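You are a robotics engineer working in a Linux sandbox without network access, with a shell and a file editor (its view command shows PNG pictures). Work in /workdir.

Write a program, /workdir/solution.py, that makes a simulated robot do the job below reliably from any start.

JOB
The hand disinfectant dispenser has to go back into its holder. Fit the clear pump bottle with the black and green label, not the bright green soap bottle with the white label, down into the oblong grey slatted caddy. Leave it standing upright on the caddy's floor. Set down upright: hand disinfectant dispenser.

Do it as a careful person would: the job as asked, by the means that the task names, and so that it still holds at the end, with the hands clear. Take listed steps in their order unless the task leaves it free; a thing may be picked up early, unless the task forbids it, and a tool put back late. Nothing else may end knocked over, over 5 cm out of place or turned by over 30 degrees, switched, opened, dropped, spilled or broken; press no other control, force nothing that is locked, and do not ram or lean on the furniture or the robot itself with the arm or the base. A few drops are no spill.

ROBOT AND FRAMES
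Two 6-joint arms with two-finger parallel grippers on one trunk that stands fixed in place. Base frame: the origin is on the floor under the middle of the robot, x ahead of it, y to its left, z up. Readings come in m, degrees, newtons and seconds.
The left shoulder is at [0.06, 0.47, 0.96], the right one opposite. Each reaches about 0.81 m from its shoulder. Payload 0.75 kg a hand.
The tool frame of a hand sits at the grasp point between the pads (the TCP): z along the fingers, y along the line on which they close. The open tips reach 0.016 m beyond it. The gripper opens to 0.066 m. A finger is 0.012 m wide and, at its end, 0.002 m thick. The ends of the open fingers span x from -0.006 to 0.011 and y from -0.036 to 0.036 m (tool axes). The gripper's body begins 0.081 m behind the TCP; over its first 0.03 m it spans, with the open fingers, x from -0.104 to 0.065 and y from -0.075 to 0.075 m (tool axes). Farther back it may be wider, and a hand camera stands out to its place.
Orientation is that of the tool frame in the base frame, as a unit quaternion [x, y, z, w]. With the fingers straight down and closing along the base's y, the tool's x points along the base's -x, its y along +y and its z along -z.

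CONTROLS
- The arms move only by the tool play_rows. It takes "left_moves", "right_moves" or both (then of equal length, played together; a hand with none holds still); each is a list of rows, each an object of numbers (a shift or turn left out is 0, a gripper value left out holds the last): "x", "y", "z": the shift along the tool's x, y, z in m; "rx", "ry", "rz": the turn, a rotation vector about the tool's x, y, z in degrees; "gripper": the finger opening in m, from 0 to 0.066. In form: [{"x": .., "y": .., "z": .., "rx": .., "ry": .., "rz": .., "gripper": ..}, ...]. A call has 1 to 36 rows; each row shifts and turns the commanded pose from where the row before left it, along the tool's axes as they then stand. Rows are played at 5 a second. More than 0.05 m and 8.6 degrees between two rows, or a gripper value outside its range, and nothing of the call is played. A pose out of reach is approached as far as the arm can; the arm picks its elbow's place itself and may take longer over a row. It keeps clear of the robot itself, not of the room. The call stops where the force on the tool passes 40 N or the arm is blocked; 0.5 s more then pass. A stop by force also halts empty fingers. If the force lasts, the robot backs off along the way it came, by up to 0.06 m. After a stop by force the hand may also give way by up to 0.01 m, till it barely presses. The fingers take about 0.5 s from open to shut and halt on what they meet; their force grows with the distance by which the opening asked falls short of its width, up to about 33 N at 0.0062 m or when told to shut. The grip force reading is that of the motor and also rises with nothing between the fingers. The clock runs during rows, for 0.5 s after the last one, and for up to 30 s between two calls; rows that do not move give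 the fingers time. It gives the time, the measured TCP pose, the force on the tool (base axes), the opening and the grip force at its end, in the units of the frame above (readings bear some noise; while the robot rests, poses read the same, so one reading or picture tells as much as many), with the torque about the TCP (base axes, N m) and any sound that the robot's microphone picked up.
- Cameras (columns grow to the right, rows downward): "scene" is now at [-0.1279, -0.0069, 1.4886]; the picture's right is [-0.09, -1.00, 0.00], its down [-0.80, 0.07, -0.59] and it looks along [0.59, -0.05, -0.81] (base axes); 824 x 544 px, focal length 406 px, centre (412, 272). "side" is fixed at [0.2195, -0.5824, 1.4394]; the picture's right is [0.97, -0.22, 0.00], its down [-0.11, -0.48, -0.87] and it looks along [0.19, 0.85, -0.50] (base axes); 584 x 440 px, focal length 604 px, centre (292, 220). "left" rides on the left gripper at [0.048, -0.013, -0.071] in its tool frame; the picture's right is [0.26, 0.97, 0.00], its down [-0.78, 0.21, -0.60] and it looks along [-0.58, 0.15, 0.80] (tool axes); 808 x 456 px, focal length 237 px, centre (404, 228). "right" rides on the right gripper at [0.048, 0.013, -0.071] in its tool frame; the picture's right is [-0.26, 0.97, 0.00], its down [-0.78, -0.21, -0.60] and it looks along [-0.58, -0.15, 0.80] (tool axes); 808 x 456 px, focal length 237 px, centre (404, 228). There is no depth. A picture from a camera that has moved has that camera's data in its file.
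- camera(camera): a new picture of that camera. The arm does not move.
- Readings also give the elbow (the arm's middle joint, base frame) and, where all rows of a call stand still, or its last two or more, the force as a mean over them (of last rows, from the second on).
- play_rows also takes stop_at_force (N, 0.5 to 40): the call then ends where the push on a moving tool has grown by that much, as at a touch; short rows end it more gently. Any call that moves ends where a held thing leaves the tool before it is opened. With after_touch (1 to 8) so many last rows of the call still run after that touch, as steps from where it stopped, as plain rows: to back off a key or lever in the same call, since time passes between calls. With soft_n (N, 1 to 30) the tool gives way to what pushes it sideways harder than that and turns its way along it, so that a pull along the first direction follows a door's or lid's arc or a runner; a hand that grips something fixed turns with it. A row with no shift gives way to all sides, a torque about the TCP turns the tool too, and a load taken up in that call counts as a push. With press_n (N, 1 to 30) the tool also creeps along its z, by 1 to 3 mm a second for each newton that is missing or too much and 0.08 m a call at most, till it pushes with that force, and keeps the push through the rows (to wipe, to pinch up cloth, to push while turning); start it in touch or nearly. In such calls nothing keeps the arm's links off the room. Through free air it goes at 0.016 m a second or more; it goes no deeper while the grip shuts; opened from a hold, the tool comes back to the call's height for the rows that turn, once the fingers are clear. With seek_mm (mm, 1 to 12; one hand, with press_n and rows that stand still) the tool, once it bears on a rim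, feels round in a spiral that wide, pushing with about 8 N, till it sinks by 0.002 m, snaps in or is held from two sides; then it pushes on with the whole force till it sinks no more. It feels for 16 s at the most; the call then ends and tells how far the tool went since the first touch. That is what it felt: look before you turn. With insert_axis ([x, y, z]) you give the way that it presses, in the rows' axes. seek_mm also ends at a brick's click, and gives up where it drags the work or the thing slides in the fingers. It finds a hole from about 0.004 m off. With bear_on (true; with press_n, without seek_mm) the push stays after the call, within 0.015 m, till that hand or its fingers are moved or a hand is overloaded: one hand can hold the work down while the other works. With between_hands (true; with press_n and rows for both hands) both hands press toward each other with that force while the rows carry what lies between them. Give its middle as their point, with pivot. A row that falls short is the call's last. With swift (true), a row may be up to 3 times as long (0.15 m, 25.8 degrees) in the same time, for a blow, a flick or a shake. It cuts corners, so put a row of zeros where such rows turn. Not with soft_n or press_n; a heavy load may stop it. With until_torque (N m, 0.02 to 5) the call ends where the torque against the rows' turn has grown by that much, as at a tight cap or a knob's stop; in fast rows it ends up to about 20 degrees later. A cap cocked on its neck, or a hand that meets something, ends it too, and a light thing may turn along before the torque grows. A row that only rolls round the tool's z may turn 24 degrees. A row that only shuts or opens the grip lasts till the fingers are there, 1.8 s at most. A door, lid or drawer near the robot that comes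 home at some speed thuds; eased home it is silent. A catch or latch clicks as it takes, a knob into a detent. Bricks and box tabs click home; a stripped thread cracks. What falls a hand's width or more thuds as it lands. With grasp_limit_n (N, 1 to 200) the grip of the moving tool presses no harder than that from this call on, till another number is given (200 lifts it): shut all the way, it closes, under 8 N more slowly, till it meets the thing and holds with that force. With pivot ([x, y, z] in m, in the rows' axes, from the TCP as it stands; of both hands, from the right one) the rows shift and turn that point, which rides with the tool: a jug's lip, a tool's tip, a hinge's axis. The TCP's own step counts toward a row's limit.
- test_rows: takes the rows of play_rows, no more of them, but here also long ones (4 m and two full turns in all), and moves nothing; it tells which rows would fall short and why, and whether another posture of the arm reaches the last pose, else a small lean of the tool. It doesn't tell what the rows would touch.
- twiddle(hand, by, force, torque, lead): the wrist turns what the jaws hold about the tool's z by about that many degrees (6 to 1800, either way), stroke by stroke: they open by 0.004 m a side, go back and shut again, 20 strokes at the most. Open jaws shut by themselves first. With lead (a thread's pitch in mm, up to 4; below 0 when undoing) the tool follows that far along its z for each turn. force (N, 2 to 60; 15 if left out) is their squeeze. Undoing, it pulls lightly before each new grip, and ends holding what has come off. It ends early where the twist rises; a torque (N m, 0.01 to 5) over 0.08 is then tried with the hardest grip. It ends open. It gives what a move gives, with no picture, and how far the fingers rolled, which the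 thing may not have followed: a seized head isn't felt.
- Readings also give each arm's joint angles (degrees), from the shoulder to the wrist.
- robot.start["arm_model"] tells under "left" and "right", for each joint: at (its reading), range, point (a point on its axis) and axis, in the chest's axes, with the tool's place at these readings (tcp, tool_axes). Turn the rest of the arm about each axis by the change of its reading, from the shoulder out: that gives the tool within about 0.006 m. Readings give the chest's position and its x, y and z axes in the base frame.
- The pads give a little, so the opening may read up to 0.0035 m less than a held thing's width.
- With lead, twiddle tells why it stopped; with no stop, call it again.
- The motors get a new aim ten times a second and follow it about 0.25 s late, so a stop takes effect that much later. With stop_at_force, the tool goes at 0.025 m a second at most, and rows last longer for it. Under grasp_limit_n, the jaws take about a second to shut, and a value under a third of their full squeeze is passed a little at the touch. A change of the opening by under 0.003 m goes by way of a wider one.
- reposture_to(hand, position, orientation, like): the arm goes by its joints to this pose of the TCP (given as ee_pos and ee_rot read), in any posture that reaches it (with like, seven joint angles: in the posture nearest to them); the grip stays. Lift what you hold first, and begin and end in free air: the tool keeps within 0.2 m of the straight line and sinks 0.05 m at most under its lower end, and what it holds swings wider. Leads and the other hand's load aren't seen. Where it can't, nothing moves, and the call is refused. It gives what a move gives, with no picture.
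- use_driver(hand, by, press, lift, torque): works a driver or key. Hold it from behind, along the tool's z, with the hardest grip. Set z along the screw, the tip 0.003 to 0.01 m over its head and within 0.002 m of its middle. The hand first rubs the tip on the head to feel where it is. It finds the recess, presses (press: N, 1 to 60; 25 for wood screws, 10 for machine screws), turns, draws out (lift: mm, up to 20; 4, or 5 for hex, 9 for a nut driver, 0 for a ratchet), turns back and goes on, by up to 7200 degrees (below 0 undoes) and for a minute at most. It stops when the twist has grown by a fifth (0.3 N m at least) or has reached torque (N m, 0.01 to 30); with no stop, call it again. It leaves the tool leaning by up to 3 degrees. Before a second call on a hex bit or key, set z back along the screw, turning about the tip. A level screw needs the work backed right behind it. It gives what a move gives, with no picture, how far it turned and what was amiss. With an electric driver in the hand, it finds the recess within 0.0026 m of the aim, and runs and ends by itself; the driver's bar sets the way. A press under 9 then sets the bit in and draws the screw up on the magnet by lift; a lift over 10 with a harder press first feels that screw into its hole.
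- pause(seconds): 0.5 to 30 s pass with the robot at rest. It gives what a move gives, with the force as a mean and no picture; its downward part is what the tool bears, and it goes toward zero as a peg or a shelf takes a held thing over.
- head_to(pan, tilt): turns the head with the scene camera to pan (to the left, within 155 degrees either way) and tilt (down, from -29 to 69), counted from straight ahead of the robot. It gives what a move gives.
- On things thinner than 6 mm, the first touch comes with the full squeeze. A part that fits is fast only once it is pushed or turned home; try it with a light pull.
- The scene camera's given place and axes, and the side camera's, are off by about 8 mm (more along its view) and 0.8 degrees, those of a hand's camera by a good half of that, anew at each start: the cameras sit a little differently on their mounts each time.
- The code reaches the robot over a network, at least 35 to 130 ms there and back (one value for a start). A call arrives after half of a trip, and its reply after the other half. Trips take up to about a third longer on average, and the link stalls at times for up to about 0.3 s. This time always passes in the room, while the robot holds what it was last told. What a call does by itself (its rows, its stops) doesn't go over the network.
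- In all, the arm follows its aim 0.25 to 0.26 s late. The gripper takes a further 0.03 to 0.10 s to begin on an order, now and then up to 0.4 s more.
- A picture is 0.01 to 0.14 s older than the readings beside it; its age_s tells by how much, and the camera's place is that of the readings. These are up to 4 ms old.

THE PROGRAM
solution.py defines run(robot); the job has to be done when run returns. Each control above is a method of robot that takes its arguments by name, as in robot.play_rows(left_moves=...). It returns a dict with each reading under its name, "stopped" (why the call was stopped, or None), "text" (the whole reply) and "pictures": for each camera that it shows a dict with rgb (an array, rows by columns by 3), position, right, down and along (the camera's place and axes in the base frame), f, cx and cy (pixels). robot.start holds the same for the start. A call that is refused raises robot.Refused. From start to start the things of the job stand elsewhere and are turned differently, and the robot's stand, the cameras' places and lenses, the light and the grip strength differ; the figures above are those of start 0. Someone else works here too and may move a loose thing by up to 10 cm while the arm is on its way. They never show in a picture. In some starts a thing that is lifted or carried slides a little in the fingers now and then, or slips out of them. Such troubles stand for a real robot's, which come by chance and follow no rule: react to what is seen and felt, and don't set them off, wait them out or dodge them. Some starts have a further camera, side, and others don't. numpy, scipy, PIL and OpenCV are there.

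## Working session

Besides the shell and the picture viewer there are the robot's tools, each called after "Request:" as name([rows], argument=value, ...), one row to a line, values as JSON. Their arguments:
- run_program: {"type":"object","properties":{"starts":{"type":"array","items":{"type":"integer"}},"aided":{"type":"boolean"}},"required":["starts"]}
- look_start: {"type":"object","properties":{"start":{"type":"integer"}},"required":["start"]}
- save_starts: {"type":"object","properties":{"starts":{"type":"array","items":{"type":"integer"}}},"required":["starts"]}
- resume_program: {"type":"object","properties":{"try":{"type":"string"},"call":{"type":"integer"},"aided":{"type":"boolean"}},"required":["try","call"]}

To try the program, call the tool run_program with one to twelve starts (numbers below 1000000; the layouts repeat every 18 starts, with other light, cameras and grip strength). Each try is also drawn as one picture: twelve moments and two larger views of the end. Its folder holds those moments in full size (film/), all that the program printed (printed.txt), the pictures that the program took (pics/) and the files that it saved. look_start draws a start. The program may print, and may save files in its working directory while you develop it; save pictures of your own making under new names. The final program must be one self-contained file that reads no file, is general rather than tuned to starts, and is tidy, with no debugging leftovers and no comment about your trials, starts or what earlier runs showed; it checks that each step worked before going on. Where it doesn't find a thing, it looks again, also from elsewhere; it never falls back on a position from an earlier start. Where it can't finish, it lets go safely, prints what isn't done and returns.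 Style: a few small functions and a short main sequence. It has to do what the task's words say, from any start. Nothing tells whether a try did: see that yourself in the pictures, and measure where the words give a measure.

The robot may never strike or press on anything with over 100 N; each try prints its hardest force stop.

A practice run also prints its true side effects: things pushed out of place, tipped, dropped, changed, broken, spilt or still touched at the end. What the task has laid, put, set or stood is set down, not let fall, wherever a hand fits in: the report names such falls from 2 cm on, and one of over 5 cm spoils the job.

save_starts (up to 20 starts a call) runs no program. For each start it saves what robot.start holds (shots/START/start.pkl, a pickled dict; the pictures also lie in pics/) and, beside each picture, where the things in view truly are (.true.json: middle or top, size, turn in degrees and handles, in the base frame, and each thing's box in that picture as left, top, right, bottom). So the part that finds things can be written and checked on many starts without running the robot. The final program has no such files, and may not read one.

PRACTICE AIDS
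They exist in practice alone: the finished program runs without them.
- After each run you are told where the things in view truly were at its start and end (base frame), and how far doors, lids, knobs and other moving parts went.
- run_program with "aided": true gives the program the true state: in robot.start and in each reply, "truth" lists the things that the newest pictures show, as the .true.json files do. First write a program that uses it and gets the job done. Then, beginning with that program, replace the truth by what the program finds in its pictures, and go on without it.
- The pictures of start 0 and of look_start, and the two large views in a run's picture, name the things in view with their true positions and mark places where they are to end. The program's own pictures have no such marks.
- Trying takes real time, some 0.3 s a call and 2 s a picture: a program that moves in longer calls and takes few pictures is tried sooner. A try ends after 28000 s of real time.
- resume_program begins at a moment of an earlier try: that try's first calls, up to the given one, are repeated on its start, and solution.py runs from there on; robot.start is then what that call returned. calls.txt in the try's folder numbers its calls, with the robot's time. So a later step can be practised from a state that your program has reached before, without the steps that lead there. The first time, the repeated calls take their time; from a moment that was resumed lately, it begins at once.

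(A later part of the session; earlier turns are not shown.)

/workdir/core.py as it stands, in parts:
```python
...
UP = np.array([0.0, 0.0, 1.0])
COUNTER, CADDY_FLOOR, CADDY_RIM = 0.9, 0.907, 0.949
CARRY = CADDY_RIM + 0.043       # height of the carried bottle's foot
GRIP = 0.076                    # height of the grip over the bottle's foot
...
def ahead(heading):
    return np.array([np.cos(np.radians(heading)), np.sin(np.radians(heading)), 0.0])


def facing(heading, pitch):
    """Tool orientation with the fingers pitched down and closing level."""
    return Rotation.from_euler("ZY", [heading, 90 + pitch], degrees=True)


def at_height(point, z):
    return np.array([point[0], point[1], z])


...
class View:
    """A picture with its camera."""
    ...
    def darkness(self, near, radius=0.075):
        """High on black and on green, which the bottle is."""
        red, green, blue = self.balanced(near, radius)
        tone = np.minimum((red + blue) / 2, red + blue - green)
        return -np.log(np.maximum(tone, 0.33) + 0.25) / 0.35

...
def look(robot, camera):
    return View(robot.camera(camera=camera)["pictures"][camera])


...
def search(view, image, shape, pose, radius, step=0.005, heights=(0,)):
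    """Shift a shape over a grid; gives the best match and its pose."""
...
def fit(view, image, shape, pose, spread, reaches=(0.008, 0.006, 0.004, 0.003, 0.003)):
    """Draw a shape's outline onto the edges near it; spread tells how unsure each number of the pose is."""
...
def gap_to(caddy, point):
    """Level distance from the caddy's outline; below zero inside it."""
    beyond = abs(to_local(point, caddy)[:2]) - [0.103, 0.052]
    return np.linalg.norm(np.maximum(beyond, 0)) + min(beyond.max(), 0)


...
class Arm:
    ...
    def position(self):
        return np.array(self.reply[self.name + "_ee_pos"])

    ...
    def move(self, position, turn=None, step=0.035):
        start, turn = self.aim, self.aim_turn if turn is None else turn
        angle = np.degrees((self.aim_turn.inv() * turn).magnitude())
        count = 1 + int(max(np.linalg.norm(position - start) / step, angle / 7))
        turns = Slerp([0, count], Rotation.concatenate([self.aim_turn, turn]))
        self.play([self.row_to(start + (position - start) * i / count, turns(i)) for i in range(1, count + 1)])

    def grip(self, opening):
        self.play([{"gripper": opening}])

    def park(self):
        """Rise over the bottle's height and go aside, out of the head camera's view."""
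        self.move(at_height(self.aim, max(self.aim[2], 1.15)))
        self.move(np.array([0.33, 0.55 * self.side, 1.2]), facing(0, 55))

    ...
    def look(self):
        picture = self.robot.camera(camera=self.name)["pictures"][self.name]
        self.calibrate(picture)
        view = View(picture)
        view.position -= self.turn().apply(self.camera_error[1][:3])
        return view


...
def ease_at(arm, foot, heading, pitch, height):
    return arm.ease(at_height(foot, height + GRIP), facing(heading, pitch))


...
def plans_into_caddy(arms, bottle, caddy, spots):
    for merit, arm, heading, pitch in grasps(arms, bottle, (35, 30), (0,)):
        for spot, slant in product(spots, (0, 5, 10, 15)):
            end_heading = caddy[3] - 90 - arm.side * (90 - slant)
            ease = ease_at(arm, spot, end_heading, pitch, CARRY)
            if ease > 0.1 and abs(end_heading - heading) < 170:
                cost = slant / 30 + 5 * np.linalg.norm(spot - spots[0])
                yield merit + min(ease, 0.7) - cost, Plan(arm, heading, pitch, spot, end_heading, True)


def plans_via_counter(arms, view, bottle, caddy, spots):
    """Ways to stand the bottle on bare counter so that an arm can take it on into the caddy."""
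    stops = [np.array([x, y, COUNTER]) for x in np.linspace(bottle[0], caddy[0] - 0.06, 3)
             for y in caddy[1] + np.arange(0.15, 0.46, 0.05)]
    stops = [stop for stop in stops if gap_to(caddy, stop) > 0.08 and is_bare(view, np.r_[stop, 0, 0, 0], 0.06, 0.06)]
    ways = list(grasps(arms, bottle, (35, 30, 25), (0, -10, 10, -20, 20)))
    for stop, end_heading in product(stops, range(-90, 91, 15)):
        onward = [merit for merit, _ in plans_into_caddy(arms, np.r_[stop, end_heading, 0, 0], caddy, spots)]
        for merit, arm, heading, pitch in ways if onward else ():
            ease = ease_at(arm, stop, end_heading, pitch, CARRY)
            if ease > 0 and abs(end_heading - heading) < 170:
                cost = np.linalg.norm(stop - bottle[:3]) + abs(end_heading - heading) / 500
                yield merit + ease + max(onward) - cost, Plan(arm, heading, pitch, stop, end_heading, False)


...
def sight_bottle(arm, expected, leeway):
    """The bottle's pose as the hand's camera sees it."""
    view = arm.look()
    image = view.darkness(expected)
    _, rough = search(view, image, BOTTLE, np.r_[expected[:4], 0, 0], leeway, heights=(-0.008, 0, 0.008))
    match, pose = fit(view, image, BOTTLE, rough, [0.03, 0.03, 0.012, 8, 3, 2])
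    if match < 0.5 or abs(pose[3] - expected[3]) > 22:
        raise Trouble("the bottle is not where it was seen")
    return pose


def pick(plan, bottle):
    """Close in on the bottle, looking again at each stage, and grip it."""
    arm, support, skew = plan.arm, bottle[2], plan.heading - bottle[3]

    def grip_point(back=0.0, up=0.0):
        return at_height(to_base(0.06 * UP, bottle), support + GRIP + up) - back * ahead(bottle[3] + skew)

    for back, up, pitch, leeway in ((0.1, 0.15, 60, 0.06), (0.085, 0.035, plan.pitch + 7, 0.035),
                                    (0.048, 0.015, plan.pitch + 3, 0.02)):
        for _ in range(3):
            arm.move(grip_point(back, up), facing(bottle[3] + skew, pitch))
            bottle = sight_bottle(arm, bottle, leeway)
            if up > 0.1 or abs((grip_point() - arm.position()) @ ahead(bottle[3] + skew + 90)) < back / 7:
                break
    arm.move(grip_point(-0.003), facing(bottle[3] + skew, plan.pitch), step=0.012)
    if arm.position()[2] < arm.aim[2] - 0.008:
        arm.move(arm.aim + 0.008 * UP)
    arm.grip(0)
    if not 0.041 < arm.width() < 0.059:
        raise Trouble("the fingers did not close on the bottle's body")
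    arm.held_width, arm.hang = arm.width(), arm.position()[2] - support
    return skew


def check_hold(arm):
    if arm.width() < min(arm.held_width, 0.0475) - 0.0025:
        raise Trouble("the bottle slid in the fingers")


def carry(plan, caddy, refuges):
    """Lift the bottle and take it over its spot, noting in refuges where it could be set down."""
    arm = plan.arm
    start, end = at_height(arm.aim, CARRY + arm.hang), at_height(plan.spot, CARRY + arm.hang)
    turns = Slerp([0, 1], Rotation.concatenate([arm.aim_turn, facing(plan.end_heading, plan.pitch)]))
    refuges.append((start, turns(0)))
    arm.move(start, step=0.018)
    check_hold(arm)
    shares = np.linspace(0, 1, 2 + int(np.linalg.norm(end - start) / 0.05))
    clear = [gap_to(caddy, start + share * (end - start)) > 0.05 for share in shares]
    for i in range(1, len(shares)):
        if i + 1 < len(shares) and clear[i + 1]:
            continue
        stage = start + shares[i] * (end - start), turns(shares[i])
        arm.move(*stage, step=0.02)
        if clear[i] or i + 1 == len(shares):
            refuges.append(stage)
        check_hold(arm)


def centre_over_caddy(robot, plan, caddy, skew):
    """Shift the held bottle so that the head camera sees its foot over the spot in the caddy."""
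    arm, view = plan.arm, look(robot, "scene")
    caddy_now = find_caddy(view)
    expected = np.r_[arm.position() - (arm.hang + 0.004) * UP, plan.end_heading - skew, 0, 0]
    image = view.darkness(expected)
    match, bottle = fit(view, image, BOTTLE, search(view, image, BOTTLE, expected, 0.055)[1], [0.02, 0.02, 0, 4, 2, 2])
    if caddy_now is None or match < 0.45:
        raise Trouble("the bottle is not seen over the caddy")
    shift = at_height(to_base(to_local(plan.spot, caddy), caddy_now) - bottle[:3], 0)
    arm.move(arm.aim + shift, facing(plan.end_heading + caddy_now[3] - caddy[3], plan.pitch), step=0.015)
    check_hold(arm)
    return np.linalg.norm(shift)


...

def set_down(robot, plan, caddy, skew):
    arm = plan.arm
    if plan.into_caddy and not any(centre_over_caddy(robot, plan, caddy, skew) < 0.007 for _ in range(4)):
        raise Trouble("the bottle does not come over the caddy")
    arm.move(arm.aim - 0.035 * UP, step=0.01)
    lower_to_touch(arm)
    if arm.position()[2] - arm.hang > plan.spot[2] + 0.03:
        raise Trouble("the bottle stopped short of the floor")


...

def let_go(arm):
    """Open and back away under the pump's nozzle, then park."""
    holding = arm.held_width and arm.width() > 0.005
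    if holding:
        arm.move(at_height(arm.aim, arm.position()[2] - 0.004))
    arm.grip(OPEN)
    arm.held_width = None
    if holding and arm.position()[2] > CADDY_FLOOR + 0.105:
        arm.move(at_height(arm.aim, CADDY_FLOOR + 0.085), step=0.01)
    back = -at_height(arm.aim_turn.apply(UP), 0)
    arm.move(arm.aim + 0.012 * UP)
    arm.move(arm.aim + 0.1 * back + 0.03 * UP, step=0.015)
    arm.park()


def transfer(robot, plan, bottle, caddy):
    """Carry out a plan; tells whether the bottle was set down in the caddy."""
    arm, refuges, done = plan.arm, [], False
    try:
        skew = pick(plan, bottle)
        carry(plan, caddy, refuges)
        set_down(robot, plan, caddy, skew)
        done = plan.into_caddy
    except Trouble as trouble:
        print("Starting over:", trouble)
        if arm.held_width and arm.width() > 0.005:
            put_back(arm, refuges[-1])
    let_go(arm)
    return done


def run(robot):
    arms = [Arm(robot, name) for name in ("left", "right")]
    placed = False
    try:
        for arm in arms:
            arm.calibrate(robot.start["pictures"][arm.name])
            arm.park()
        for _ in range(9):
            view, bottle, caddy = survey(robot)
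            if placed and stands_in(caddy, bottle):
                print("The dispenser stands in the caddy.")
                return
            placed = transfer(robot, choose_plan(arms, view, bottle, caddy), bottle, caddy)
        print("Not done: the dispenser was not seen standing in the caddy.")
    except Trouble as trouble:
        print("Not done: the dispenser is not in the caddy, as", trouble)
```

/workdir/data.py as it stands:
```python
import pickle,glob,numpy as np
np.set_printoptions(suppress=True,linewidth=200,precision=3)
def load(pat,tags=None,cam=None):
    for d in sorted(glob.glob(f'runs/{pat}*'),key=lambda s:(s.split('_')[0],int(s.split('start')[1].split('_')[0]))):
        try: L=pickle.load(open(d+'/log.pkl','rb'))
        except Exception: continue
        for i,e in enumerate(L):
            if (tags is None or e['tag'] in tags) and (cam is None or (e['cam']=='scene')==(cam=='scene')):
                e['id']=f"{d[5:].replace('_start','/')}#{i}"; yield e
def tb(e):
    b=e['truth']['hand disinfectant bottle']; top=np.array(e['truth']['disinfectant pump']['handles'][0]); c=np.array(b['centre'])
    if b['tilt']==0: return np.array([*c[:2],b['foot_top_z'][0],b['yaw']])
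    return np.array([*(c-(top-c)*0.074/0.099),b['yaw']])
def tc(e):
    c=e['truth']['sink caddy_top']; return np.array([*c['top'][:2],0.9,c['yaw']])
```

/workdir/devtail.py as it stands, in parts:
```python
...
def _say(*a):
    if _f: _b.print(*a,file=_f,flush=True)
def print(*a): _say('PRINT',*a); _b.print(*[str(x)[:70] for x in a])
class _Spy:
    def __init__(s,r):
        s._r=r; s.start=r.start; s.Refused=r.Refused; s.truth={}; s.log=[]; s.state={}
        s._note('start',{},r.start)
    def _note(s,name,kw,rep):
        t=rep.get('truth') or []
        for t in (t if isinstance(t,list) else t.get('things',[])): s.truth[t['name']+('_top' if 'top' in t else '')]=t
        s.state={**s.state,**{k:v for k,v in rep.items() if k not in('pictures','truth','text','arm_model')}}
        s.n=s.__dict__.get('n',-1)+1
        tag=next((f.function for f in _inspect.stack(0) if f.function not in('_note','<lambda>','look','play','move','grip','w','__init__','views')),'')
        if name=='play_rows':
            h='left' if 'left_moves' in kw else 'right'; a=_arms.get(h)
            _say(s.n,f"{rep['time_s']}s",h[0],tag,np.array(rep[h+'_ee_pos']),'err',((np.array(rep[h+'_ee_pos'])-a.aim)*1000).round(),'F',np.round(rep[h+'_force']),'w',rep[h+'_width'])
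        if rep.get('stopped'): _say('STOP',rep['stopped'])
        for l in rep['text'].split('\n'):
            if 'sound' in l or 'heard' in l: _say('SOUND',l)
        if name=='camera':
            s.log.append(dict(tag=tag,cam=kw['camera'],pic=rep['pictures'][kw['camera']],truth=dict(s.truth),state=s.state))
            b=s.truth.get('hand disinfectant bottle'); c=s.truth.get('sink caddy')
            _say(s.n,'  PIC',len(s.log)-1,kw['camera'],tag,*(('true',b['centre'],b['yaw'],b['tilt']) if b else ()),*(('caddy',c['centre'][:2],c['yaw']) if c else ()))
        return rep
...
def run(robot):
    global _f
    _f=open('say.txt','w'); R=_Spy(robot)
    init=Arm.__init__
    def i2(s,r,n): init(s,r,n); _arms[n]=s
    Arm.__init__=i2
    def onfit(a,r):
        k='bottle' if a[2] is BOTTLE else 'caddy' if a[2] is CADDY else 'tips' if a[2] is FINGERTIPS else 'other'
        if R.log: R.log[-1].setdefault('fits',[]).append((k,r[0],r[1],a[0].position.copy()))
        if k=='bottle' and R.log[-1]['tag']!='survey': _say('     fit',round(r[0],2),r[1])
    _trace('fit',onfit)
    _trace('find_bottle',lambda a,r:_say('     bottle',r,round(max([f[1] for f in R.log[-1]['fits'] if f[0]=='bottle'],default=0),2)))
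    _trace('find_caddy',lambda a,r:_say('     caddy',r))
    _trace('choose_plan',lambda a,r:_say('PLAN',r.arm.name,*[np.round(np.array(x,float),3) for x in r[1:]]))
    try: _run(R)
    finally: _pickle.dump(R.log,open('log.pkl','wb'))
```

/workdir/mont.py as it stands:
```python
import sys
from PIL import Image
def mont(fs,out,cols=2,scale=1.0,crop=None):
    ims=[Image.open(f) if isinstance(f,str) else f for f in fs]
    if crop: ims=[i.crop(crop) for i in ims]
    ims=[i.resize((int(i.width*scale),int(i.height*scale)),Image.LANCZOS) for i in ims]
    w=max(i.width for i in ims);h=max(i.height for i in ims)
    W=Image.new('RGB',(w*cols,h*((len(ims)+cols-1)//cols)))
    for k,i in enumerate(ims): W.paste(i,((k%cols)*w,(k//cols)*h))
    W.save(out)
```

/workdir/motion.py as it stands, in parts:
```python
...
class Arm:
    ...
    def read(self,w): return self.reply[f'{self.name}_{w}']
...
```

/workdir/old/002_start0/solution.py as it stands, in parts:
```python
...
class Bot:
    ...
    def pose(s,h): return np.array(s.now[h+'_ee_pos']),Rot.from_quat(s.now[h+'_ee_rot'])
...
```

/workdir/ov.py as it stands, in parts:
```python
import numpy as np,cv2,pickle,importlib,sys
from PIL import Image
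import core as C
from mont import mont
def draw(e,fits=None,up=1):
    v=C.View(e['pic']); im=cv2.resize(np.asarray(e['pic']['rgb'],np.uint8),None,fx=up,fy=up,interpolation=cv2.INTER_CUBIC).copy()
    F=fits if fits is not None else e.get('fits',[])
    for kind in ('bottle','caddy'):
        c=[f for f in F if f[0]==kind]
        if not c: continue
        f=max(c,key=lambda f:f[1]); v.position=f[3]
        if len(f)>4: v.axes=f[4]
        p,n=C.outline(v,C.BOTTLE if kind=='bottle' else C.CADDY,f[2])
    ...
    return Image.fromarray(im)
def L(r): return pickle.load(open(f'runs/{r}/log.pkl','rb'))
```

View /workdir/pics/a.png

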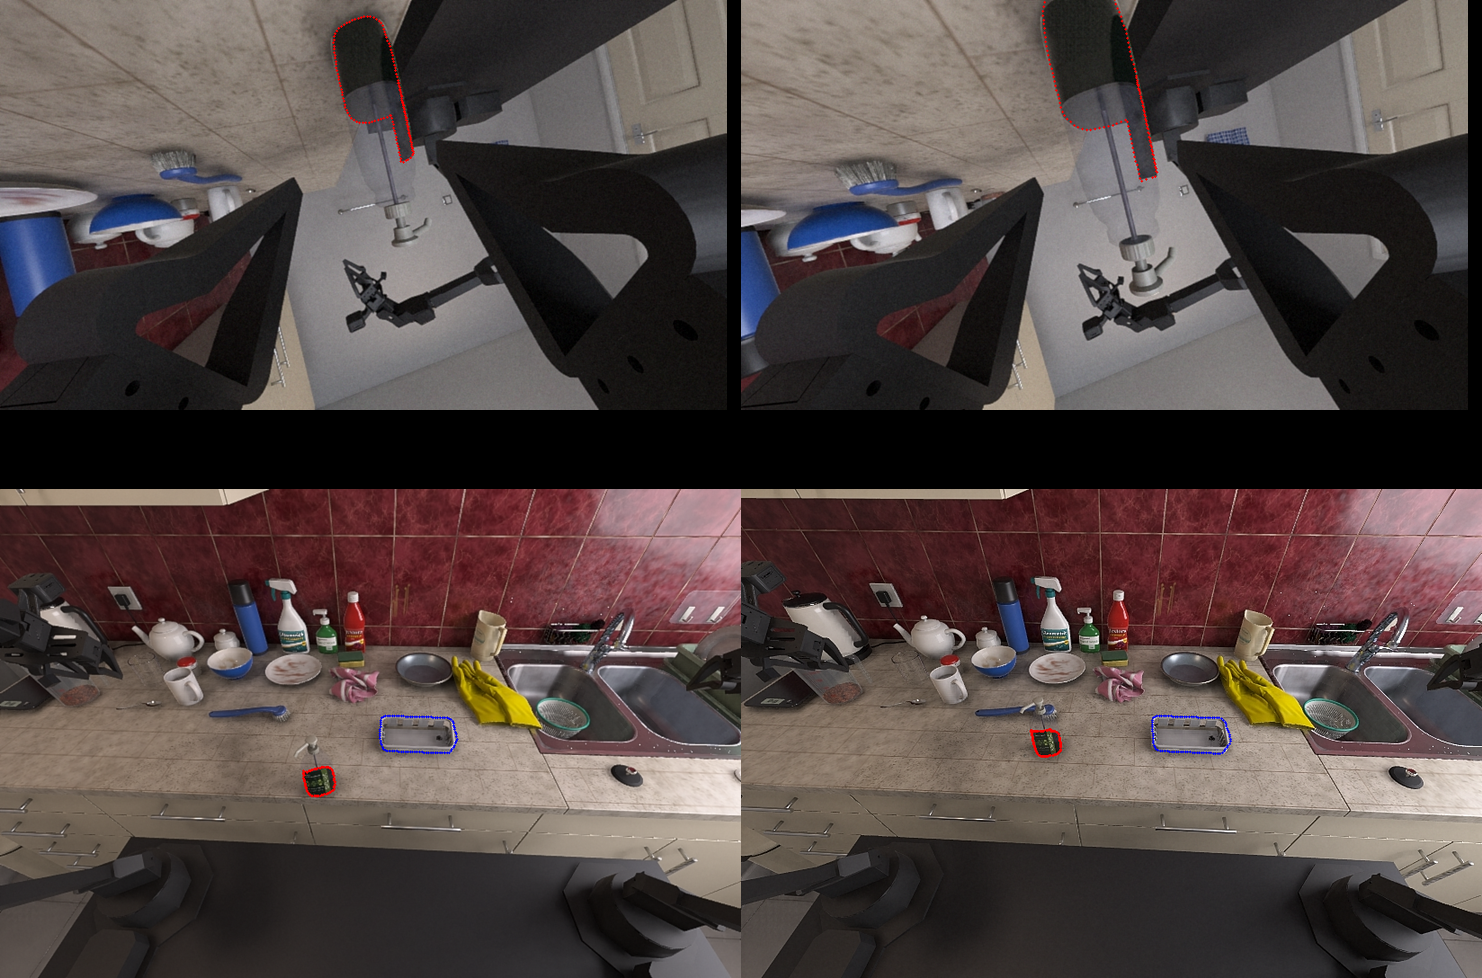

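```bash
cd /workdir; cat > t8.py <<'E'
from ov import *
from data import *
import re,glob
rows=[]
for d in sorted(glob.glob('runs/00[56]*')):
    txt=open(d+'/say.txt').read().split('\n'); l=L(d[5:])
    for i,t in enumerate(txt):
        m=re.match(r'\d+ \S+ ([lr]) (\w+) \[(.*?)\] err.* w (\S+)',t)
        if m and m[2]=='pick' and float(m[4])<0.06: g=np.array(m[3].split(),float); h={'l':'left','r':'right'}[m[1]]
        if t.startswith('     bottle'): b=np.array(re.search(r'\[(.*)\]',t)[1].split(),float)
        m=re.search(r'PIC (\d+) scene centre',t)
        if m:
            e=l[int(m[1])]; p=np.array(e['state'][h+'_ee_pos']); tr=tb(e); c=[f for f in e['fits'] if f[0]=='caddy'][0][2]
            truerel=tr[:3]-tc(e)[:3]
            kin=p-g+b[:3]; kin[2]=p[2]-g[2]+0.9
            v=C.View(e['pic']); f=[f for f in e['fits'] if f[0]=='bottle'][0][2]; im=v.darkness(f)
            ex=np.r_[kin,f[3],0,0]
            vis=C.fit(v,im,C.BOTTLE,C.search(v,im,C.BOTTLE,ex,0.05)[1],[.02,.02,0,4,1,1])[1]
            r=np.r_[(kin-c[:3]-truerel),(vis[:2]-c[:2]-truerel[:2])]*1000
            rows.append(r); print(d[5:],h[0],r.round(),e['truth']['hand disinfectant bottle']['tilt'])
R=np.array(rows); print(R.mean(0),R.std(0)); 
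for w in (0.25,.5,.75): x=w*R[:,3]+(1-w)*R[:,0]; print(w,x.mean(),x.std())
E
python t8.py
```

```text
005_start3 r [-7. 13.  6. -5.  5.] 2
005_start3 r [-8. 11.  6. -6.  4.] 1
006_start0 r [ 7.  5. -3.  5.  2.] 2
006_start0 r [ 6.  5. -2.  5.  2.] 1
006_start10 l [-5.  8. -3.  6.  2.] 0
006_start10 l [-3.  6. -1.  6.  2.] 2
006_start11 r [ 11.  -5. -12.  15.  -3.] 5
006_start11 r [ 14.  -5. -11.  17.  -3.] 5
006_start13 r [-4.  7.  2.  1.  2.] 2
006_start14 l [-13.   7.  -9.  13.   6.] 7
006_start14 l [-13.   7. -11.  13.   5.] 7
006_start17 r [ 1. 13.  2.  5.  2.] 2
006_start17 r [ 2. 10.  1.  6.  0.] 2
006_start2 r [-8.  9.  0.  2.  3.] 2
006_start5 l [-2. 10. -9. 13.  0.] 2
006_start5 l [ 0.  8. -7. 14. -0.] 2
006_start6 r [-6.  8.  9. -6.  5.] 2
006_start6 r [-5.  7.  8. -6.  4.] 2
006_start7 l [  2. -11.   9.  -9.   1.] 5
006_start7 l [  6. -10.   8.  -8.   2.] 5
006_start9 r [-15.  17.  -5.   5.   1.] 3
006_start9 r [-15.  15.  -5.   6.   1.] 3
[-2.414  6.066 -1.248  4.162  2.023] [8.04  7.334 6.763 7.987 2.214]
0.25 -0.7702236057924773 6.601105348179486
0.5 0.8739513479460622 6.033925075933434
0.75 2.5181263016846027 6.56859120919505
```

```bash
cd /workdir; cp core.py core_v1.py; python - <<'E'
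s=open('core.py').read()
def rep(a,b):
    global s
    assert s.count(a)==1,a
    s=s.replace(a,b)
rep("CARRY = CADDY_RIM + 0.043 ","CARRY = CADDY_RIM + 0.03  ")
rep('''    def grip(self, opening):''','''    def hover(self, position, turn=None):
        """Move slowly, aiming as much higher as the hand now sags."""
        self.move(position + (self.aim - self.position()) * UP, turn, step=0.018)

    def grip(self, opening):''')
rep("ease = ease_at(arm, spot, end_heading, pitch, CARRY)","ease = ease_at(arm, spot, end_heading, pitch, CARRY + 0.013)")
rep("ease = ease_at(arm, stop, end_heading, pitch, CARRY)","ease = ease_at(arm, stop, end_heading, pitch, CARRY + 0.013)")
a=s.index("def carry("); b=s.index("def centre_over_caddy")
s=s[:a]+'''def carry(plan, caddy, refuges):
    """Lift the bottle and take it over its spot, noting in refuges where it could be set down."""
    arm = plan.arm
    start, end = at_height(arm.aim, CARRY + arm.hang), at_height(plan.spot, CARRY + arm.hang)
    turns = Slerp([0, 1], Rotation.concatenate([arm.aim_turn, facing(plan.end_heading, plan.pitch)]))
    refuges.append((start, turns(0)))
    for share in np.r_[0, np.linspace(0, 1, 2 + int(np.linalg.norm(end - start) / 0.05))]:
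        stage = start + share * (end - start)
        if gap_to(caddy, (arm.aim + stage) / 2) < 0:
            refuges.append((end, turns(1)))
        elif gap_to(caddy, stage) > 0.05:
            refuges.append((stage, turns(share)))
        arm.hover(stage, turns(share))
        check_hold(arm)


def watch(arm, caddy):
    """Bring the free hand to where its camera looks along the caddy."""
    heading = caddy[3] - 90 - arm.side * 80
    arm.move(at_height(caddy[:3] - 0.27 * ahead(heading), 1.1), facing(heading, 52), step=0.045)


'''+s[b:]
rep('''def centre_over_caddy(robot, plan, caddy, skew):''','''def centre_over_caddy(robot, plan, watcher, caddy, skew):''')
rep('''    arm, view = plan.arm, look(robot, "scene")
''','''    watcher.look()
    arm, view = plan.arm, look(robot, "scene")
''')
rep("(arm.hang + 0.004) * UP","(arm.hang - 0.002) * UP")
rep("arm.move(arm.aim + shift, facing(plan.end_heading + caddy_now[3] - caddy[3], plan.pitch), step=0.015)",
    "arm.hover(at_height(arm.position() + shift, CARRY + arm.hang), facing(plan.end_heading + caddy_now[3] - caddy[3], plan.pitch))")
rep('''def set_down(robot, plan, caddy, skew):
    arm = plan.arm
''','''def set_down(robot, plan, watcher, caddy, skew):
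    arm = plan.arm
    if plan.into_caddy:
        watch(watcher, caddy)
''')
rep("centre_over_caddy(robot, plan, caddy, skew) <","centre_over_caddy(robot, plan, watcher, caddy, skew) <")
rep("def transfer(robot, plan, bottle, caddy):","def transfer(robot, arms, plan, bottle, caddy):")
rep("    arm, refuges, done = plan.arm, [], False\n","    arm, refuges, done = plan.arm, [], False\n    watcher = arms[arm is arms[0]]\n")
rep("        set_down(robot, plan, caddy, skew)","        set_down(robot, plan, watcher, caddy, skew)")
rep("    let_go(arm)\n    return done","    let_go(arm)\n    watcher.look()\n    watcher.park()\n    return done")
rep("placed = transfer(robot, choose","placed = transfer(robot, arms, choose")
rep("if match < 0.5 or abs(pose[3]","if match < 0.4 or abs(pose[3]")
open('core.py','w').write(s)
E
cat core.py devtail.py > solution.py; ls runs/003_start2; python -c "import solution"
```

```text
calls.txt
film
film.png
log.pkl
pics
printed.txt
say.txt
solution.py
```

Request:
run_program(starts=[18], aided=true)

```text
start 18: the program ran to its end; ended at 56 s after 45 calls; force stops 0; side effects: none; picture: runs/007_start18/film.png
truly, at the start (base frame, m): hand disinfectant bottle middle [0.415, 0.161, 0.974], turned 74.0 degrees; sink caddy top [0.51, -0.03, 0.907], turned -90.0 degrees; disinfectant pump middle [0.418, 0.153, 1.065], slid to -0.0 (shut 0.0, open 0.009); steel wool tuft middle [0.508, -0.094, 0.915], turned -90.0 degrees; sink caddy middle [0.51, -0.03, 0.926], turned -90.0 degrees; drip tray middle [0.51, -0.03, 0.908], turned -90.0 degrees; dish brush middle [0.59, 0.47, 0.92], turned -90.0 degrees
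truly, at the end (base frame, m): hand disinfectant bottle middle [0.511, -0.02, 0.981], turned 89.0 degrees; sink caddy top [0.51, -0.03, 0.907], turned -90.0 degrees; sink plug middle [0.41, -0.55, 0.913], turned -90.0 degrees; dish brush middle [0.59, 0.47, 0.92], turned -90.0 degrees; sink plug middle [0.41, -0.85, 0.913], turned -90.0 degrees; mug middle [0.66, 0.68, 0.947], turned -120.0 degrees
truly, parts that move: disinfectant pump slides from 0 (shut) to 9 (open) mm: -0 at the start, -0 to -0 on the way, -0 at the end; store cupboard drawer slides from 0 (shut) to 595 (open) mm: 0 at the start, 0 to 0 on the way, 0 at the end
The dispenser stands in the caddy.
```

```bash
cd /workdir; sed -n '/w 0.04/,/let_go/p' runs/007_start18/say.txt | head -32| cut -c1-120; python -c "
from ov import *
l=L('007_start18'); print([(e['tag'],e['cam']) for e in l])
mont([draw(e) for e in l if e['cam']=='left'][-2:],'pics/a.png',2,1)"
```

```text
14 21.2s r pick [0.412 0.162 0.978] err [ 0. -1.  2.] F [-15. -22.   0.] w 0.0473
15 22.8s r hover [0.412 0.162 1.051] err [ 0. -1. -4.] F [-18. -28. -10.] w 0.0473
16 23.6s r hover [0.412 0.162 1.06 ] err [-0. -1. -2.] F [-20. -29. -10.] w 0.0473
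17 24.8s r hover [0.431 0.128 1.032] err [  1.   4. -27.] F [23. 27.  2.] w 0.0473
18 26.0s r hover [0.45  0.089 1.06 ] err [  3.   5. -25.] F [22. 23.  2.] w 0.0473
19 27.1s r hover [0.468 0.048 1.06 ] err [  4.   3. -23.] F [22. 21.  2.] w 0.0473
20 28.3s r hover [0.486 0.008 1.058] err [  5.   3. -22.] F [23. 18.  2.] w 0.0473
21 29.5s r hover [ 0.502 -0.032  1.059] err [  4.   2. -20.] F [21. 14.  0.] w 0.0473
22 32.5s l watch [0.448 0.225 1.104] err [-2.  5.  4.] F [-12.   5.  -8.] w 0.066
23   PIC 4 left centre_over_caddy true [0.503, -0.034, 1.057] 90.0 3 caddy [0.51, -0.03] -90.0
24   PIC 5 scene centre_over_caddy true [0.503, -0.034, 1.057] 90.0 3 caddy [0.51, -0.03] -90.0
     caddy [ 0.499 -0.046  0.9   90.359  0.     0.   ]
     fit 0.77 [ 0.493 -0.046  0.983 91.767  0.855  0.44 ]
25 33.9s r hover [ 0.508 -0.024  1.077] err [ 1. -3. -1.] F [-23. -14. -10.] w 0.0473
26   PIC 6 left centre_over_caddy true [0.51, -0.025, 1.075] 90.0 2 caddy [0.51, -0.03] -90.0
27   PIC 7 scene centre_over_caddy true [0.51, -0.025, 1.075] 90.0 2 caddy [0.51, -0.03] -90.0
     caddy [ 0.499 -0.046  0.9   90.692  0.     0.   ]
     fit 0.74 [ 0.501 -0.036  1.    91.374  1.073 -0.022]
28 35.4s r hover [ 0.507 -0.024  1.057] err [ 1. -1. -1.] F [11.  7.  4.] w 0.0473
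29 36.8s r set_down [ 0.508 -0.024  1.027] err [ 2. -1.  4.] F [6. 2. 4.] w 0.0473
30 37.8s r lower_to_touch [ 0.508 -0.024  1.018] err [ 2. -1.  5.] F [5. 3. 5.] w 0.0473
31 38.8s r lower_to_touch [ 0.507 -0.024  1.008] err [ 1. -1.  5.] F [5. 2. 4.] w 0.0473
32 39.7s r lower_to_touch [ 0.507 -0.023  0.997] err [ 1. -1.  4.] F [4. 1. 4.] w 0.0473
33 40.7s r lower_to_touch [ 0.507 -0.023  0.988] err [ 1. -0.  4.] F [6. 2. 4.] w 0.0473
34 41.8s r lower_to_touch [ 0.507 -0.022  0.983] err [ 1.  0. 10.] F [ 1. -0.  6.] w 0.0473
35 42.6s r let_go [ 0.507 -0.022  0.983] err [1. 0. 4.] F [-9. -5.  2.] w 0.0473
[('survey', 'scene'), ('sight_bottle', 'right'), ('sight_bottle', 'right'), ('sight_bottle', 'right'), ('centre_over_caddy', 'left'), ('centre_over_caddy', 'scene'), ('centre_over_caddy', 'left'), ('centre_over_caddy', 'scene'), ('transfer', 'left'), ('survey', 'scene')]
```

View /workdir/pics/a.png

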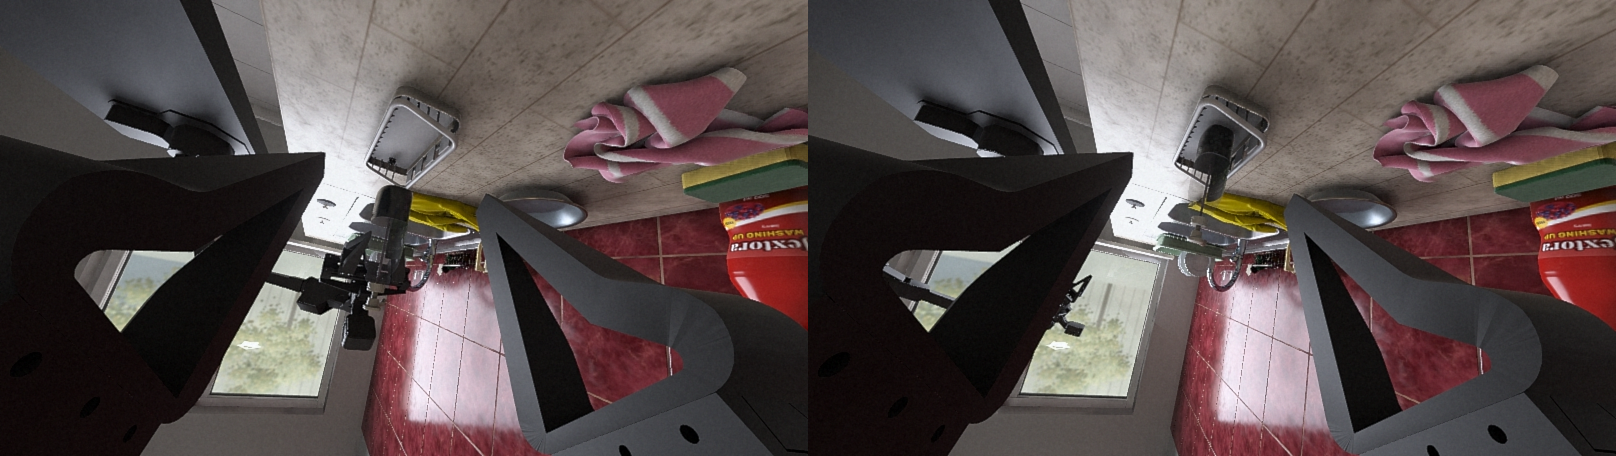

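```bash
cd /workdir; python - <<'E'
s=open('core.py').read()
def rep(a,b):
    global s
    assert s.count(a)==1,a
    s=s.replace(a,b)
a=s.index("def watch("); b=s.index("def centre_over_caddy"); s=s[:a]+s[b:]
rep("    watcher.look()\n    arm, view","    look(robot, plan.arm.name)\n    arm, view")
rep("    if plan.into_caddy:\n        watch(watcher, caddy)\n","")
rep("    watcher = arms[arm is arms[0]]\n","")
rep("    watcher.look()\n    watcher.park()\n","")
s=s.replace("watcher, ","").replace("transfer(robot, arms, ","transfer(robot, ")
rep("    return skew\n","    look(arm.robot, arm.name)\n    return skew\n")
rep("    arm.move(arm.aim - 0.035 * UP, step=0.01)\n","    arm.move(arm.aim - 0.035 * UP, step=0.01)\n    look(arm.robot, arm.name)\n")
open('core.py','w').write(s)
s=open('devtail.py').read()
rep("'grip','w',","'grip','hover','w',")
rep("            _say(s.n,f\"{rep","            s.moves.append((h,tag,a.aim.copy(),a.aim_turn.as_quat(),rep[h+'_ee_pos'],rep[h+'_ee_rot'],rep[h+'_joint angles'],a.shoulder,rep[h+'_width']))\n            _say(s.n,f\"{rep")
rep("s.log=[];","s.log=[]; s.moves=[];")
rep("_pickle.dump(R.log,open('log.pkl','wb'))","_pickle.dump(R.log,open('log.pkl','wb')); _pickle.dump(R.moves,open('moves.pkl','wb'))")
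open('devtail.py','w').write(s)
E
cat core.py devtail.py > solution.py; python -c "
import solution,pickle; print(pickle.load(open('shots/0/start.pkl','rb')).keys())"
```

```text
dict_keys(['stopped', 'text', 'time_s', 'left_ee_pos', 'left_ee_rot', 'left_force', 'left_wrist_torque', 'left_width', 'left_gripper_force', 'left_joint angles', 'left_elbow', 'right_ee_pos', 'right_ee_rot', 'right_force', 'right_wrist_torque', 'right_width', 'right_gripper_force', 'right_joint angles', 'right_elbow', 'chest position', 'chest axes', 'head pan, tilt', 'pictures', 'arm_model'])
```

Request:
run_program(starts=[19,22,26,30,33,34,24,28], aided=true)

```text
start 19: the program ran to its end; ended at 47 s after 39 calls; force stops 0; side effects: none; picture: runs/008_start19/film.png
truly, at the start (base frame, m): hand disinfectant bottle middle [0.374, -0.002, 0.974], turned 25.0 degrees; sink caddy top [0.51, -0.13, 0.907], turned -90.0 degrees; disinfectant pump middle [0.37, -0.01, 1.065], slid to -0.0 (shut 0.0, open 0.009); steel wool tuft middle [0.508, -0.194, 0.915], turned -90.0 degrees; sink caddy middle [0.51, -0.13, 0.926], turned -90.0 degrees; drip tray middle [0.51, -0.13, 0.908], turned -90.0 degrees; store cupboard drawer middle [0.6, -0.142, 0.777], slid to 0.0 (shut 0.0, open 0.595); dish brush middle [0.59, 0.37, 0.92], turned -90.0 degrees
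truly, at the end (base frame, m): hand disinfectant bottle middle [0.517, -0.117, 0.981], turned 89.0 degrees; sink caddy top [0.51, -0.13, 0.907], turned -90.0 degrees; sink plug middle [0.41, -0.65, 0.913], turned -90.0 degrees; mug middle [0.66, 0.58, 0.947], turned -120.0 degrees; dish brush middle [0.59, 0.37, 0.92], turned -90.0 degrees; teaspoon middle [0.62, 0.74, 0.907], turned -80.0 degrees
truly, parts that move: disinfectant pump slides from 0 (shut) to 9 (open) mm: -0 at the start, -0 to -0 on the way, -0 at the end; store cupboard drawer slides from 0 (shut) to 595 (open) mm: 0 at the start, 0 to 0 on the way, 0 at the end
The dispenser stands in the caddy.

start 22: the program ran to its end; ended at 77 s after 67 calls; force stops 0; side effects: none; picture: runs/008_start22/film.png
truly, at the start (base frame, m): hand disinfectant bottle middle [0.37, 0.233, 0.974], turned -15.0 degrees; sink caddy top [0.46, -0.03, 0.907], turned -90.0 degrees; disinfectant pump middle [0.362, 0.23, 1.065], slid to -0.0 (shut 0.0, open 0.009); sink caddy middle [0.46, -0.03, 0.926], turned -90.0 degrees; steel wool tuft middle [0.458, -0.095, 0.915], turned -90.0 degrees; drip tray middle [0.46, -0.03, 0.908], turned -90.0 degrees; dish brush middle [0.54, 0.47, 0.92], turned -90.0 degrees; store cupboard drawer middle [0.55, -0.042, 0.777], slid to 0.0 (shut 0.0, open 0.595); dish cloth middle [0.711, 0.169, 0.914], its own corners [[0.672, 0.2, 0.901], [0.628, 0.125, 0.902], [0.794, 0.098, 0.901], [0.803, 0.268, 0.904]], 29% lying open
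truly, at the end (base frame, m): hand disinfectant bottle middle [0.462, -0.024, 0.981], turned -88.0 degrees; sink caddy top [0.46, -0.03, 0.907], turned -90.0 degrees; sink plug middle [0.36, -0.55, 0.913], turned -90.0 degrees; dish brush middle [0.54, 0.47, 0.92], turned -90.0 degrees; mug middle [0.61, 0.68, 0.947], turned -120.0 degrees; sink plug middle [0.36, -0.85, 0.913], turned -90.0 degrees
truly, parts that move: disinfectant pump slides from 0 (shut) to 9 (open) mm: -0 at the start, -0 to 0.9 on the way, -0 at the end; store cupboard drawer slides from 0 (shut) to 595 (open) mm: 0 at the start, 0 to 0 on the way, 0 at the end; pan cupboard drawer slides from 0 (shut) to 595 (open) mm: 0 at the start, 0 to 0 on the way, 0 at the end
Starting over: the bottle slid in the fingers
The dispenser stands in the caddy.

start 26: the program ran to its end; ended at 47 s after 43 calls; force stops 0; side effects: none; picture: runs/008_start26/film.png
truly, at the start (base frame, m): hand disinfectant bottle middle [0.563, 0.205, 0.974], turned 178.0 degrees; sink caddy top [0.51, -0.03, 0.907], turned -90.0 degrees; disinfectant pump middle [0.57, 0.21, 1.065], slid to -0.0 (shut 0.0, open 0.009); sink caddy middle [0.51, -0.03, 0.926], turned -90.0 degrees; steel wool tuft middle [0.508, -0.095, 0.915], turned -90.0 degrees; drip tray middle [0.51, -0.03, 0.908], turned -90.0 degrees; dish brush middle [0.59, 0.47, 0.92], turned -90.0 degrees
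truly, at the end (base frame, m): hand disinfectant bottle middle [0.518, -0.012, 0.981], turned 101.0 degrees; sink caddy top [0.51, -0.03, 0.907], turned -90.0 degrees; sink plug middle [0.41, -0.55, 0.913], turned -90.0 degrees; dish brush middle [0.59, 0.47, 0.92], turned -90.0 degrees; sink plug middle [0.41, -0.85, 0.913], turned -90.0 degrees; mug middle [0.66, 0.68, 0.947], turned -120.0 degrees
truly, parts that move: disinfectant pump slides from 0 (shut) to 9 (open) mm: -0 at the start, -0 to -0 on the way, -0 at the end; store cupboard drawer slides from 0 (shut) to 595 (open) mm: 0 at the start, 0 to 0 on the way, 0 at the end; pan cupboard drawer slides from 0 (shut) to 595 (open) mm: 0 at the start, 0 to 0 on the way, 0 at the end; washing-up liquid flip lid turns from 0 (shut) to 150 (open) degrees: -0 at the start, -0 to -0 on the way, -0 at the end
The dispenser stands in the caddy.

start 30: the program ran to its end; ended at 53 s after 49 calls; force stops 0; side effects: caddy tipped; caddy was pushed out of place; picture: runs/008_start30/film.png
truly, at the start (base frame, m): hand disinfectant bottle middle [0.431, 0.126, 0.974], turned -127.0 degrees; sink caddy top [0.51, -0.23, 0.907], turned -90.0 degrees; sink caddy middle [0.51, -0.23, 0.926], turned -90.0 degrees; drip tray middle [0.51, -0.23, 0.908], turned -90.0 degrees; steel wool tuft middle [0.508, -0.294, 0.915], turned -90.0 degrees; teaspoon middle [0.62, 0.64, 0.907], turned -80.0 degrees; disinfectant pump middle [0.431, 0.135, 1.065], slid to -0.0 (shut 0.0, open 0.009); measuring jug middle [0.665, 0.85, 0.972], turned -70.0 degrees; mug middle [0.66, 0.48, 0.947], turned -120.0 degrees; tumbler middle [0.76, 0.67, 0.946], turned -90.0 degrees; store cupboard drawer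 middle [0.6, -0.242, 0.777], slid to 0.0 (shut 0.0, open 0.595)
truly, at the end (base frame, m): hand disinfectant bottle middle [0.535, -0.242, 0.993], turned -94.0 degrees; sink caddy top [0.513, -0.23, 0.942], turned -90.0 degrees; sink plug middle [0.41, -0.75, 0.913], turned -90.0 degrees; disinfectant pump middle [0.512, -0.234, 1.082], slid to -0.0 (shut 0.0, open 0.009); teaspoon middle [0.62, 0.64, 0.907], turned -80.0 degrees; mug middle [0.66, 0.48, 0.947], turned -120.0 degrees
truly, parts that move: disinfectant pump slides from 0 (shut) to 9 (open) mm: -0 at the start, -0 to -0 on the way, -0 at the end; store cupboard drawer slides from 0 (shut) to 595 (open) mm: 0 at the start, 0 to 0 on the way, 0 at the end; pan cupboard drawer slides from 0 (shut) to 595 (open) mm: 0 at the start, 0 to 0 on the way, 0 at the end
Starting over: the bottle is not seen over the caddy
Not done: the dispenser is not in the caddy, as the caddy is not in sight

start 33: the program ran to its end; ended at 48 s after 45 calls; force stops 0; side effects: none; picture: runs/008_start33/film.png
truly, at the start (base frame, m): hand disinfectant bottle middle [0.545, 0.256, 0.974], turned -145.0 degrees; sink caddy top [0.46, -0.03, 0.907], turned -90.0 degrees; sink caddy middle [0.46, -0.03, 0.926], turned -90.0 degrees; steel wool tuft middle [0.458, -0.094, 0.915], turned -90.0 degrees; drip tray middle [0.46, -0.03, 0.908], turned -90.0 degrees; disinfectant pump middle [0.548, 0.264, 1.065], slid to -0.0 (shut 0.0, open 0.009); store cupboard drawer middle [0.55, -0.042, 0.777], slid to 0.0 (shut 0.0, open 0.595); mug middle [0.61, 0.68, 0.947], turned -120.0 degrees; teaspoon middle [0.57, 0.84, 0.907], turned -80.0 degrees
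truly, at the end (base frame, m): hand disinfectant bottle middle [0.467, -0.03, 0.981], turned 88.0 degrees; sink caddy top [0.46, -0.031, 0.907], turned -90.0 degrees; sink plug middle [0.36, -0.55, 0.913], turned -90.0 degrees; dish brush middle [0.54, 0.47, 0.92], turned -90.0 degrees; mug middle [0.61, 0.68, 0.947], turned -120.0 degrees; sink plug middle [0.36, -0.85, 0.913], turned -90.0 degrees
truly, parts that move: disinfectant pump slides from 0 (shut) to 9 (open) mm: -0 at the start, -0 to -0 on the way, -0 at the end; store cupboard drawer slides from 0 (shut) to 595 (open) mm: 0 at the start, 0 to 0 on the way, 0 at the end; pan cupboard drawer slides from 0 (shut) to 595 (open) mm: 0 at the start, 0 to 0 on the way, 0 at the end; soap dispenser pump slides from 0 (shut) to 13 (open) mm: -0 at the start, -0 to -0 on the way, -0 at the end; washing-up liquid flip lid turns from 0 (shut) to 150 (open) degrees: -0 at the start, -0 to -0 on the way, -0 at the end
The dispenser stands in the caddy.

start 34: the program ran to its end; ended at 84 s after 71 calls; force stops 0; side effects: none; picture: runs/008_start34/film.png
truly, at the start (base frame, m): hand disinfectant bottle middle [0.547, 0.123, 0.974], turned -25.0 degrees; sink caddy top [0.51, -0.08, 0.907], turned -90.0 degrees; disinfectant pump middle [0.538, 0.121, 1.065], slid to -0.0 (shut 0.0, open 0.009); sink caddy middle [0.51, -0.08, 0.926], turned -90.0 degrees; steel wool tuft middle [0.508, -0.144, 0.915], turned -90.0 degrees; drip tray middle [0.51, -0.08, 0.908], turned -90.0 degrees; dish brush middle [0.59, 0.42, 0.92], turned -90.0 degrees
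truly, at the end (base frame, m): hand disinfectant bottle middle [0.513, -0.057, 0.981], turned -73.0 degrees; sink caddy top [0.51, -0.08, 0.907], turned -90.0 degrees; sink plug middle [0.41, -0.6, 0.913], turned -90.0 degrees; dish brush middle [0.59, 0.42, 0.92], turned -90.0 degrees; mug middle [0.66, 0.63, 0.947], turned -120.0 degrees
truly, parts that move: disinfectant pump slides from 0 (shut) to 9 (open) mm: -0 at the start, -0 to -0 on the way, -0 at the end; store cupboard drawer slides from 0 (shut) to 595 (open) mm: 0 at the start, 0 to 0 on the way, 0 at the end; pan cupboard drawer slides from 0 (shut) to 595 (open) mm: 0 at the start, 0 to 0 on the way, 0 at the end; washing-up liquid flip lid turns from 0 (shut) to 150 (open) degrees: -0 at the start, -0 to -0 on the way, -0 at the end
Starting over: the bottle slid in the fingers
The dispenser stands in the caddy.

start 24: the program ran to its end; ended at 51 s after 43 calls; force stops 0; side effects: none; picture: runs/008_start24/film.png
truly, at the start (base frame, m): hand disinfectant bottle middle [0.29, 0.157, 0.974], turned -70.0 degrees; sink caddy top [0.46, -0.08, 0.907], turned -90.0 degrees; disinfectant pump middle [0.283, 0.162, 1.065], slid to -0.0 (shut 0.0, open 0.009); sink caddy middle [0.46, -0.08, 0.926], turned -90.0 degrees; steel wool tuft middle [0.458, -0.145, 0.915], turned -90.0 degrees; drip tray middle [0.46, -0.08, 0.908], turned -90.0 degrees; dish brush middle [0.54, 0.42, 0.92], turned -90.0 degrees; store cupboard drawer middle [0.55, -0.092, 0.777], slid to 0.0 (shut 0.0, open 0.595); dish cloth middle [0.711, 0.119, 0.914], its own corners [[0.672, 0.15, 0.901], [0.628, 0.075, 0.902], [0.794, 0.048, 0.901], [0.803, 0.218, 0.904]], 29% lying open
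truly, at the end (base frame, m): hand disinfectant bottle middle [0.474, -0.064, 0.981], turned -88.0 degrees; sink caddy top [0.46, -0.081, 0.907], turned -90.0 degrees; sink plug middle [0.36, -0.6, 0.913], turned -90.0 degrees; dish brush middle [0.54, 0.42, 0.92], turned -90.0 degrees; mug middle [0.61, 0.63, 0.947], turned -120.0 degrees; teaspoon middle [0.57, 0.79, 0.907], turned -80.0 degrees
truly, parts that move: disinfectant pump slides from 0 (shut) to 9 (open) mm: -0 at the start, -0 to -0 on the way, -0 at the end; store cupboard drawer slides from 0 (shut) to 595 (open) mm: 0 at the start, 0 to 0 on the way, 0 at the end
The dispenser stands in the caddy.

start 28: the program ran to its end; ended at 52 s after 48 calls; force stops 0; side effects: none; picture: runs/008_start28/film.png
truly, at the start (base frame, m): hand disinfectant bottle middle [0.432, 0.161, 0.974], turned 121.0 degrees; sink caddy top [0.46, -0.08, 0.907], turned -90.0 degrees; disinfectant pump middle [0.44, 0.157, 1.065], slid to -0.0 (shut 0.0, open 0.009); sink caddy middle [0.46, -0.08, 0.926], turned -90.0 degrees; drip tray middle [0.46, -0.08, 0.908], turned -90.0 degrees; steel wool tuft middle [0.458, -0.145, 0.915], turned -90.0 degrees; dish brush middle [0.54, 0.42, 0.92], turned -90.0 degrees; store cupboard drawer middle [0.55, -0.092, 0.777], slid to 0.0 (shut 0.0, open 0.595); dish cloth middle [0.711, 0.119, 0.914], its own corners [[0.672, 0.15, 0.901], [0.628, 0.075, 0.902], [0.794, 0.048, 0.901], [0.803, 0.218, 0.904]], 29% lying open
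truly, at the end (base frame, m): hand disinfectant bottle middle [0.458, -0.059, 0.981], turned 99.0 degrees; sink caddy top [0.46, -0.08, 0.907], turned -90.0 degrees; sink plug middle [0.36, -0.6, 0.913], turned -90.0 degrees; dish brush middle [0.54, 0.42, 0.92], turned -90.0 degrees; mug middle [0.61, 0.63, 0.947], turned -120.0 degrees; teaspoon middle [0.57, 0.79, 0.907], turned -80.0 degrees
truly, parts that move: disinfectant pump slides from 0 (shut) to 9 (open) mm: -0 at the start, -0 to -0 on the way, -0 at the end; store cupboard drawer slides from 0 (shut) to 595 (open) mm: 0 at the start, 0 to 0 on the way, 0 at the end; pan cupboard drawer slides from 0 (shut) to 595 (open) mm: 0 at the start, 0 to 0 on the way, 0 at the end
The dispenser stands in the caddy.
```

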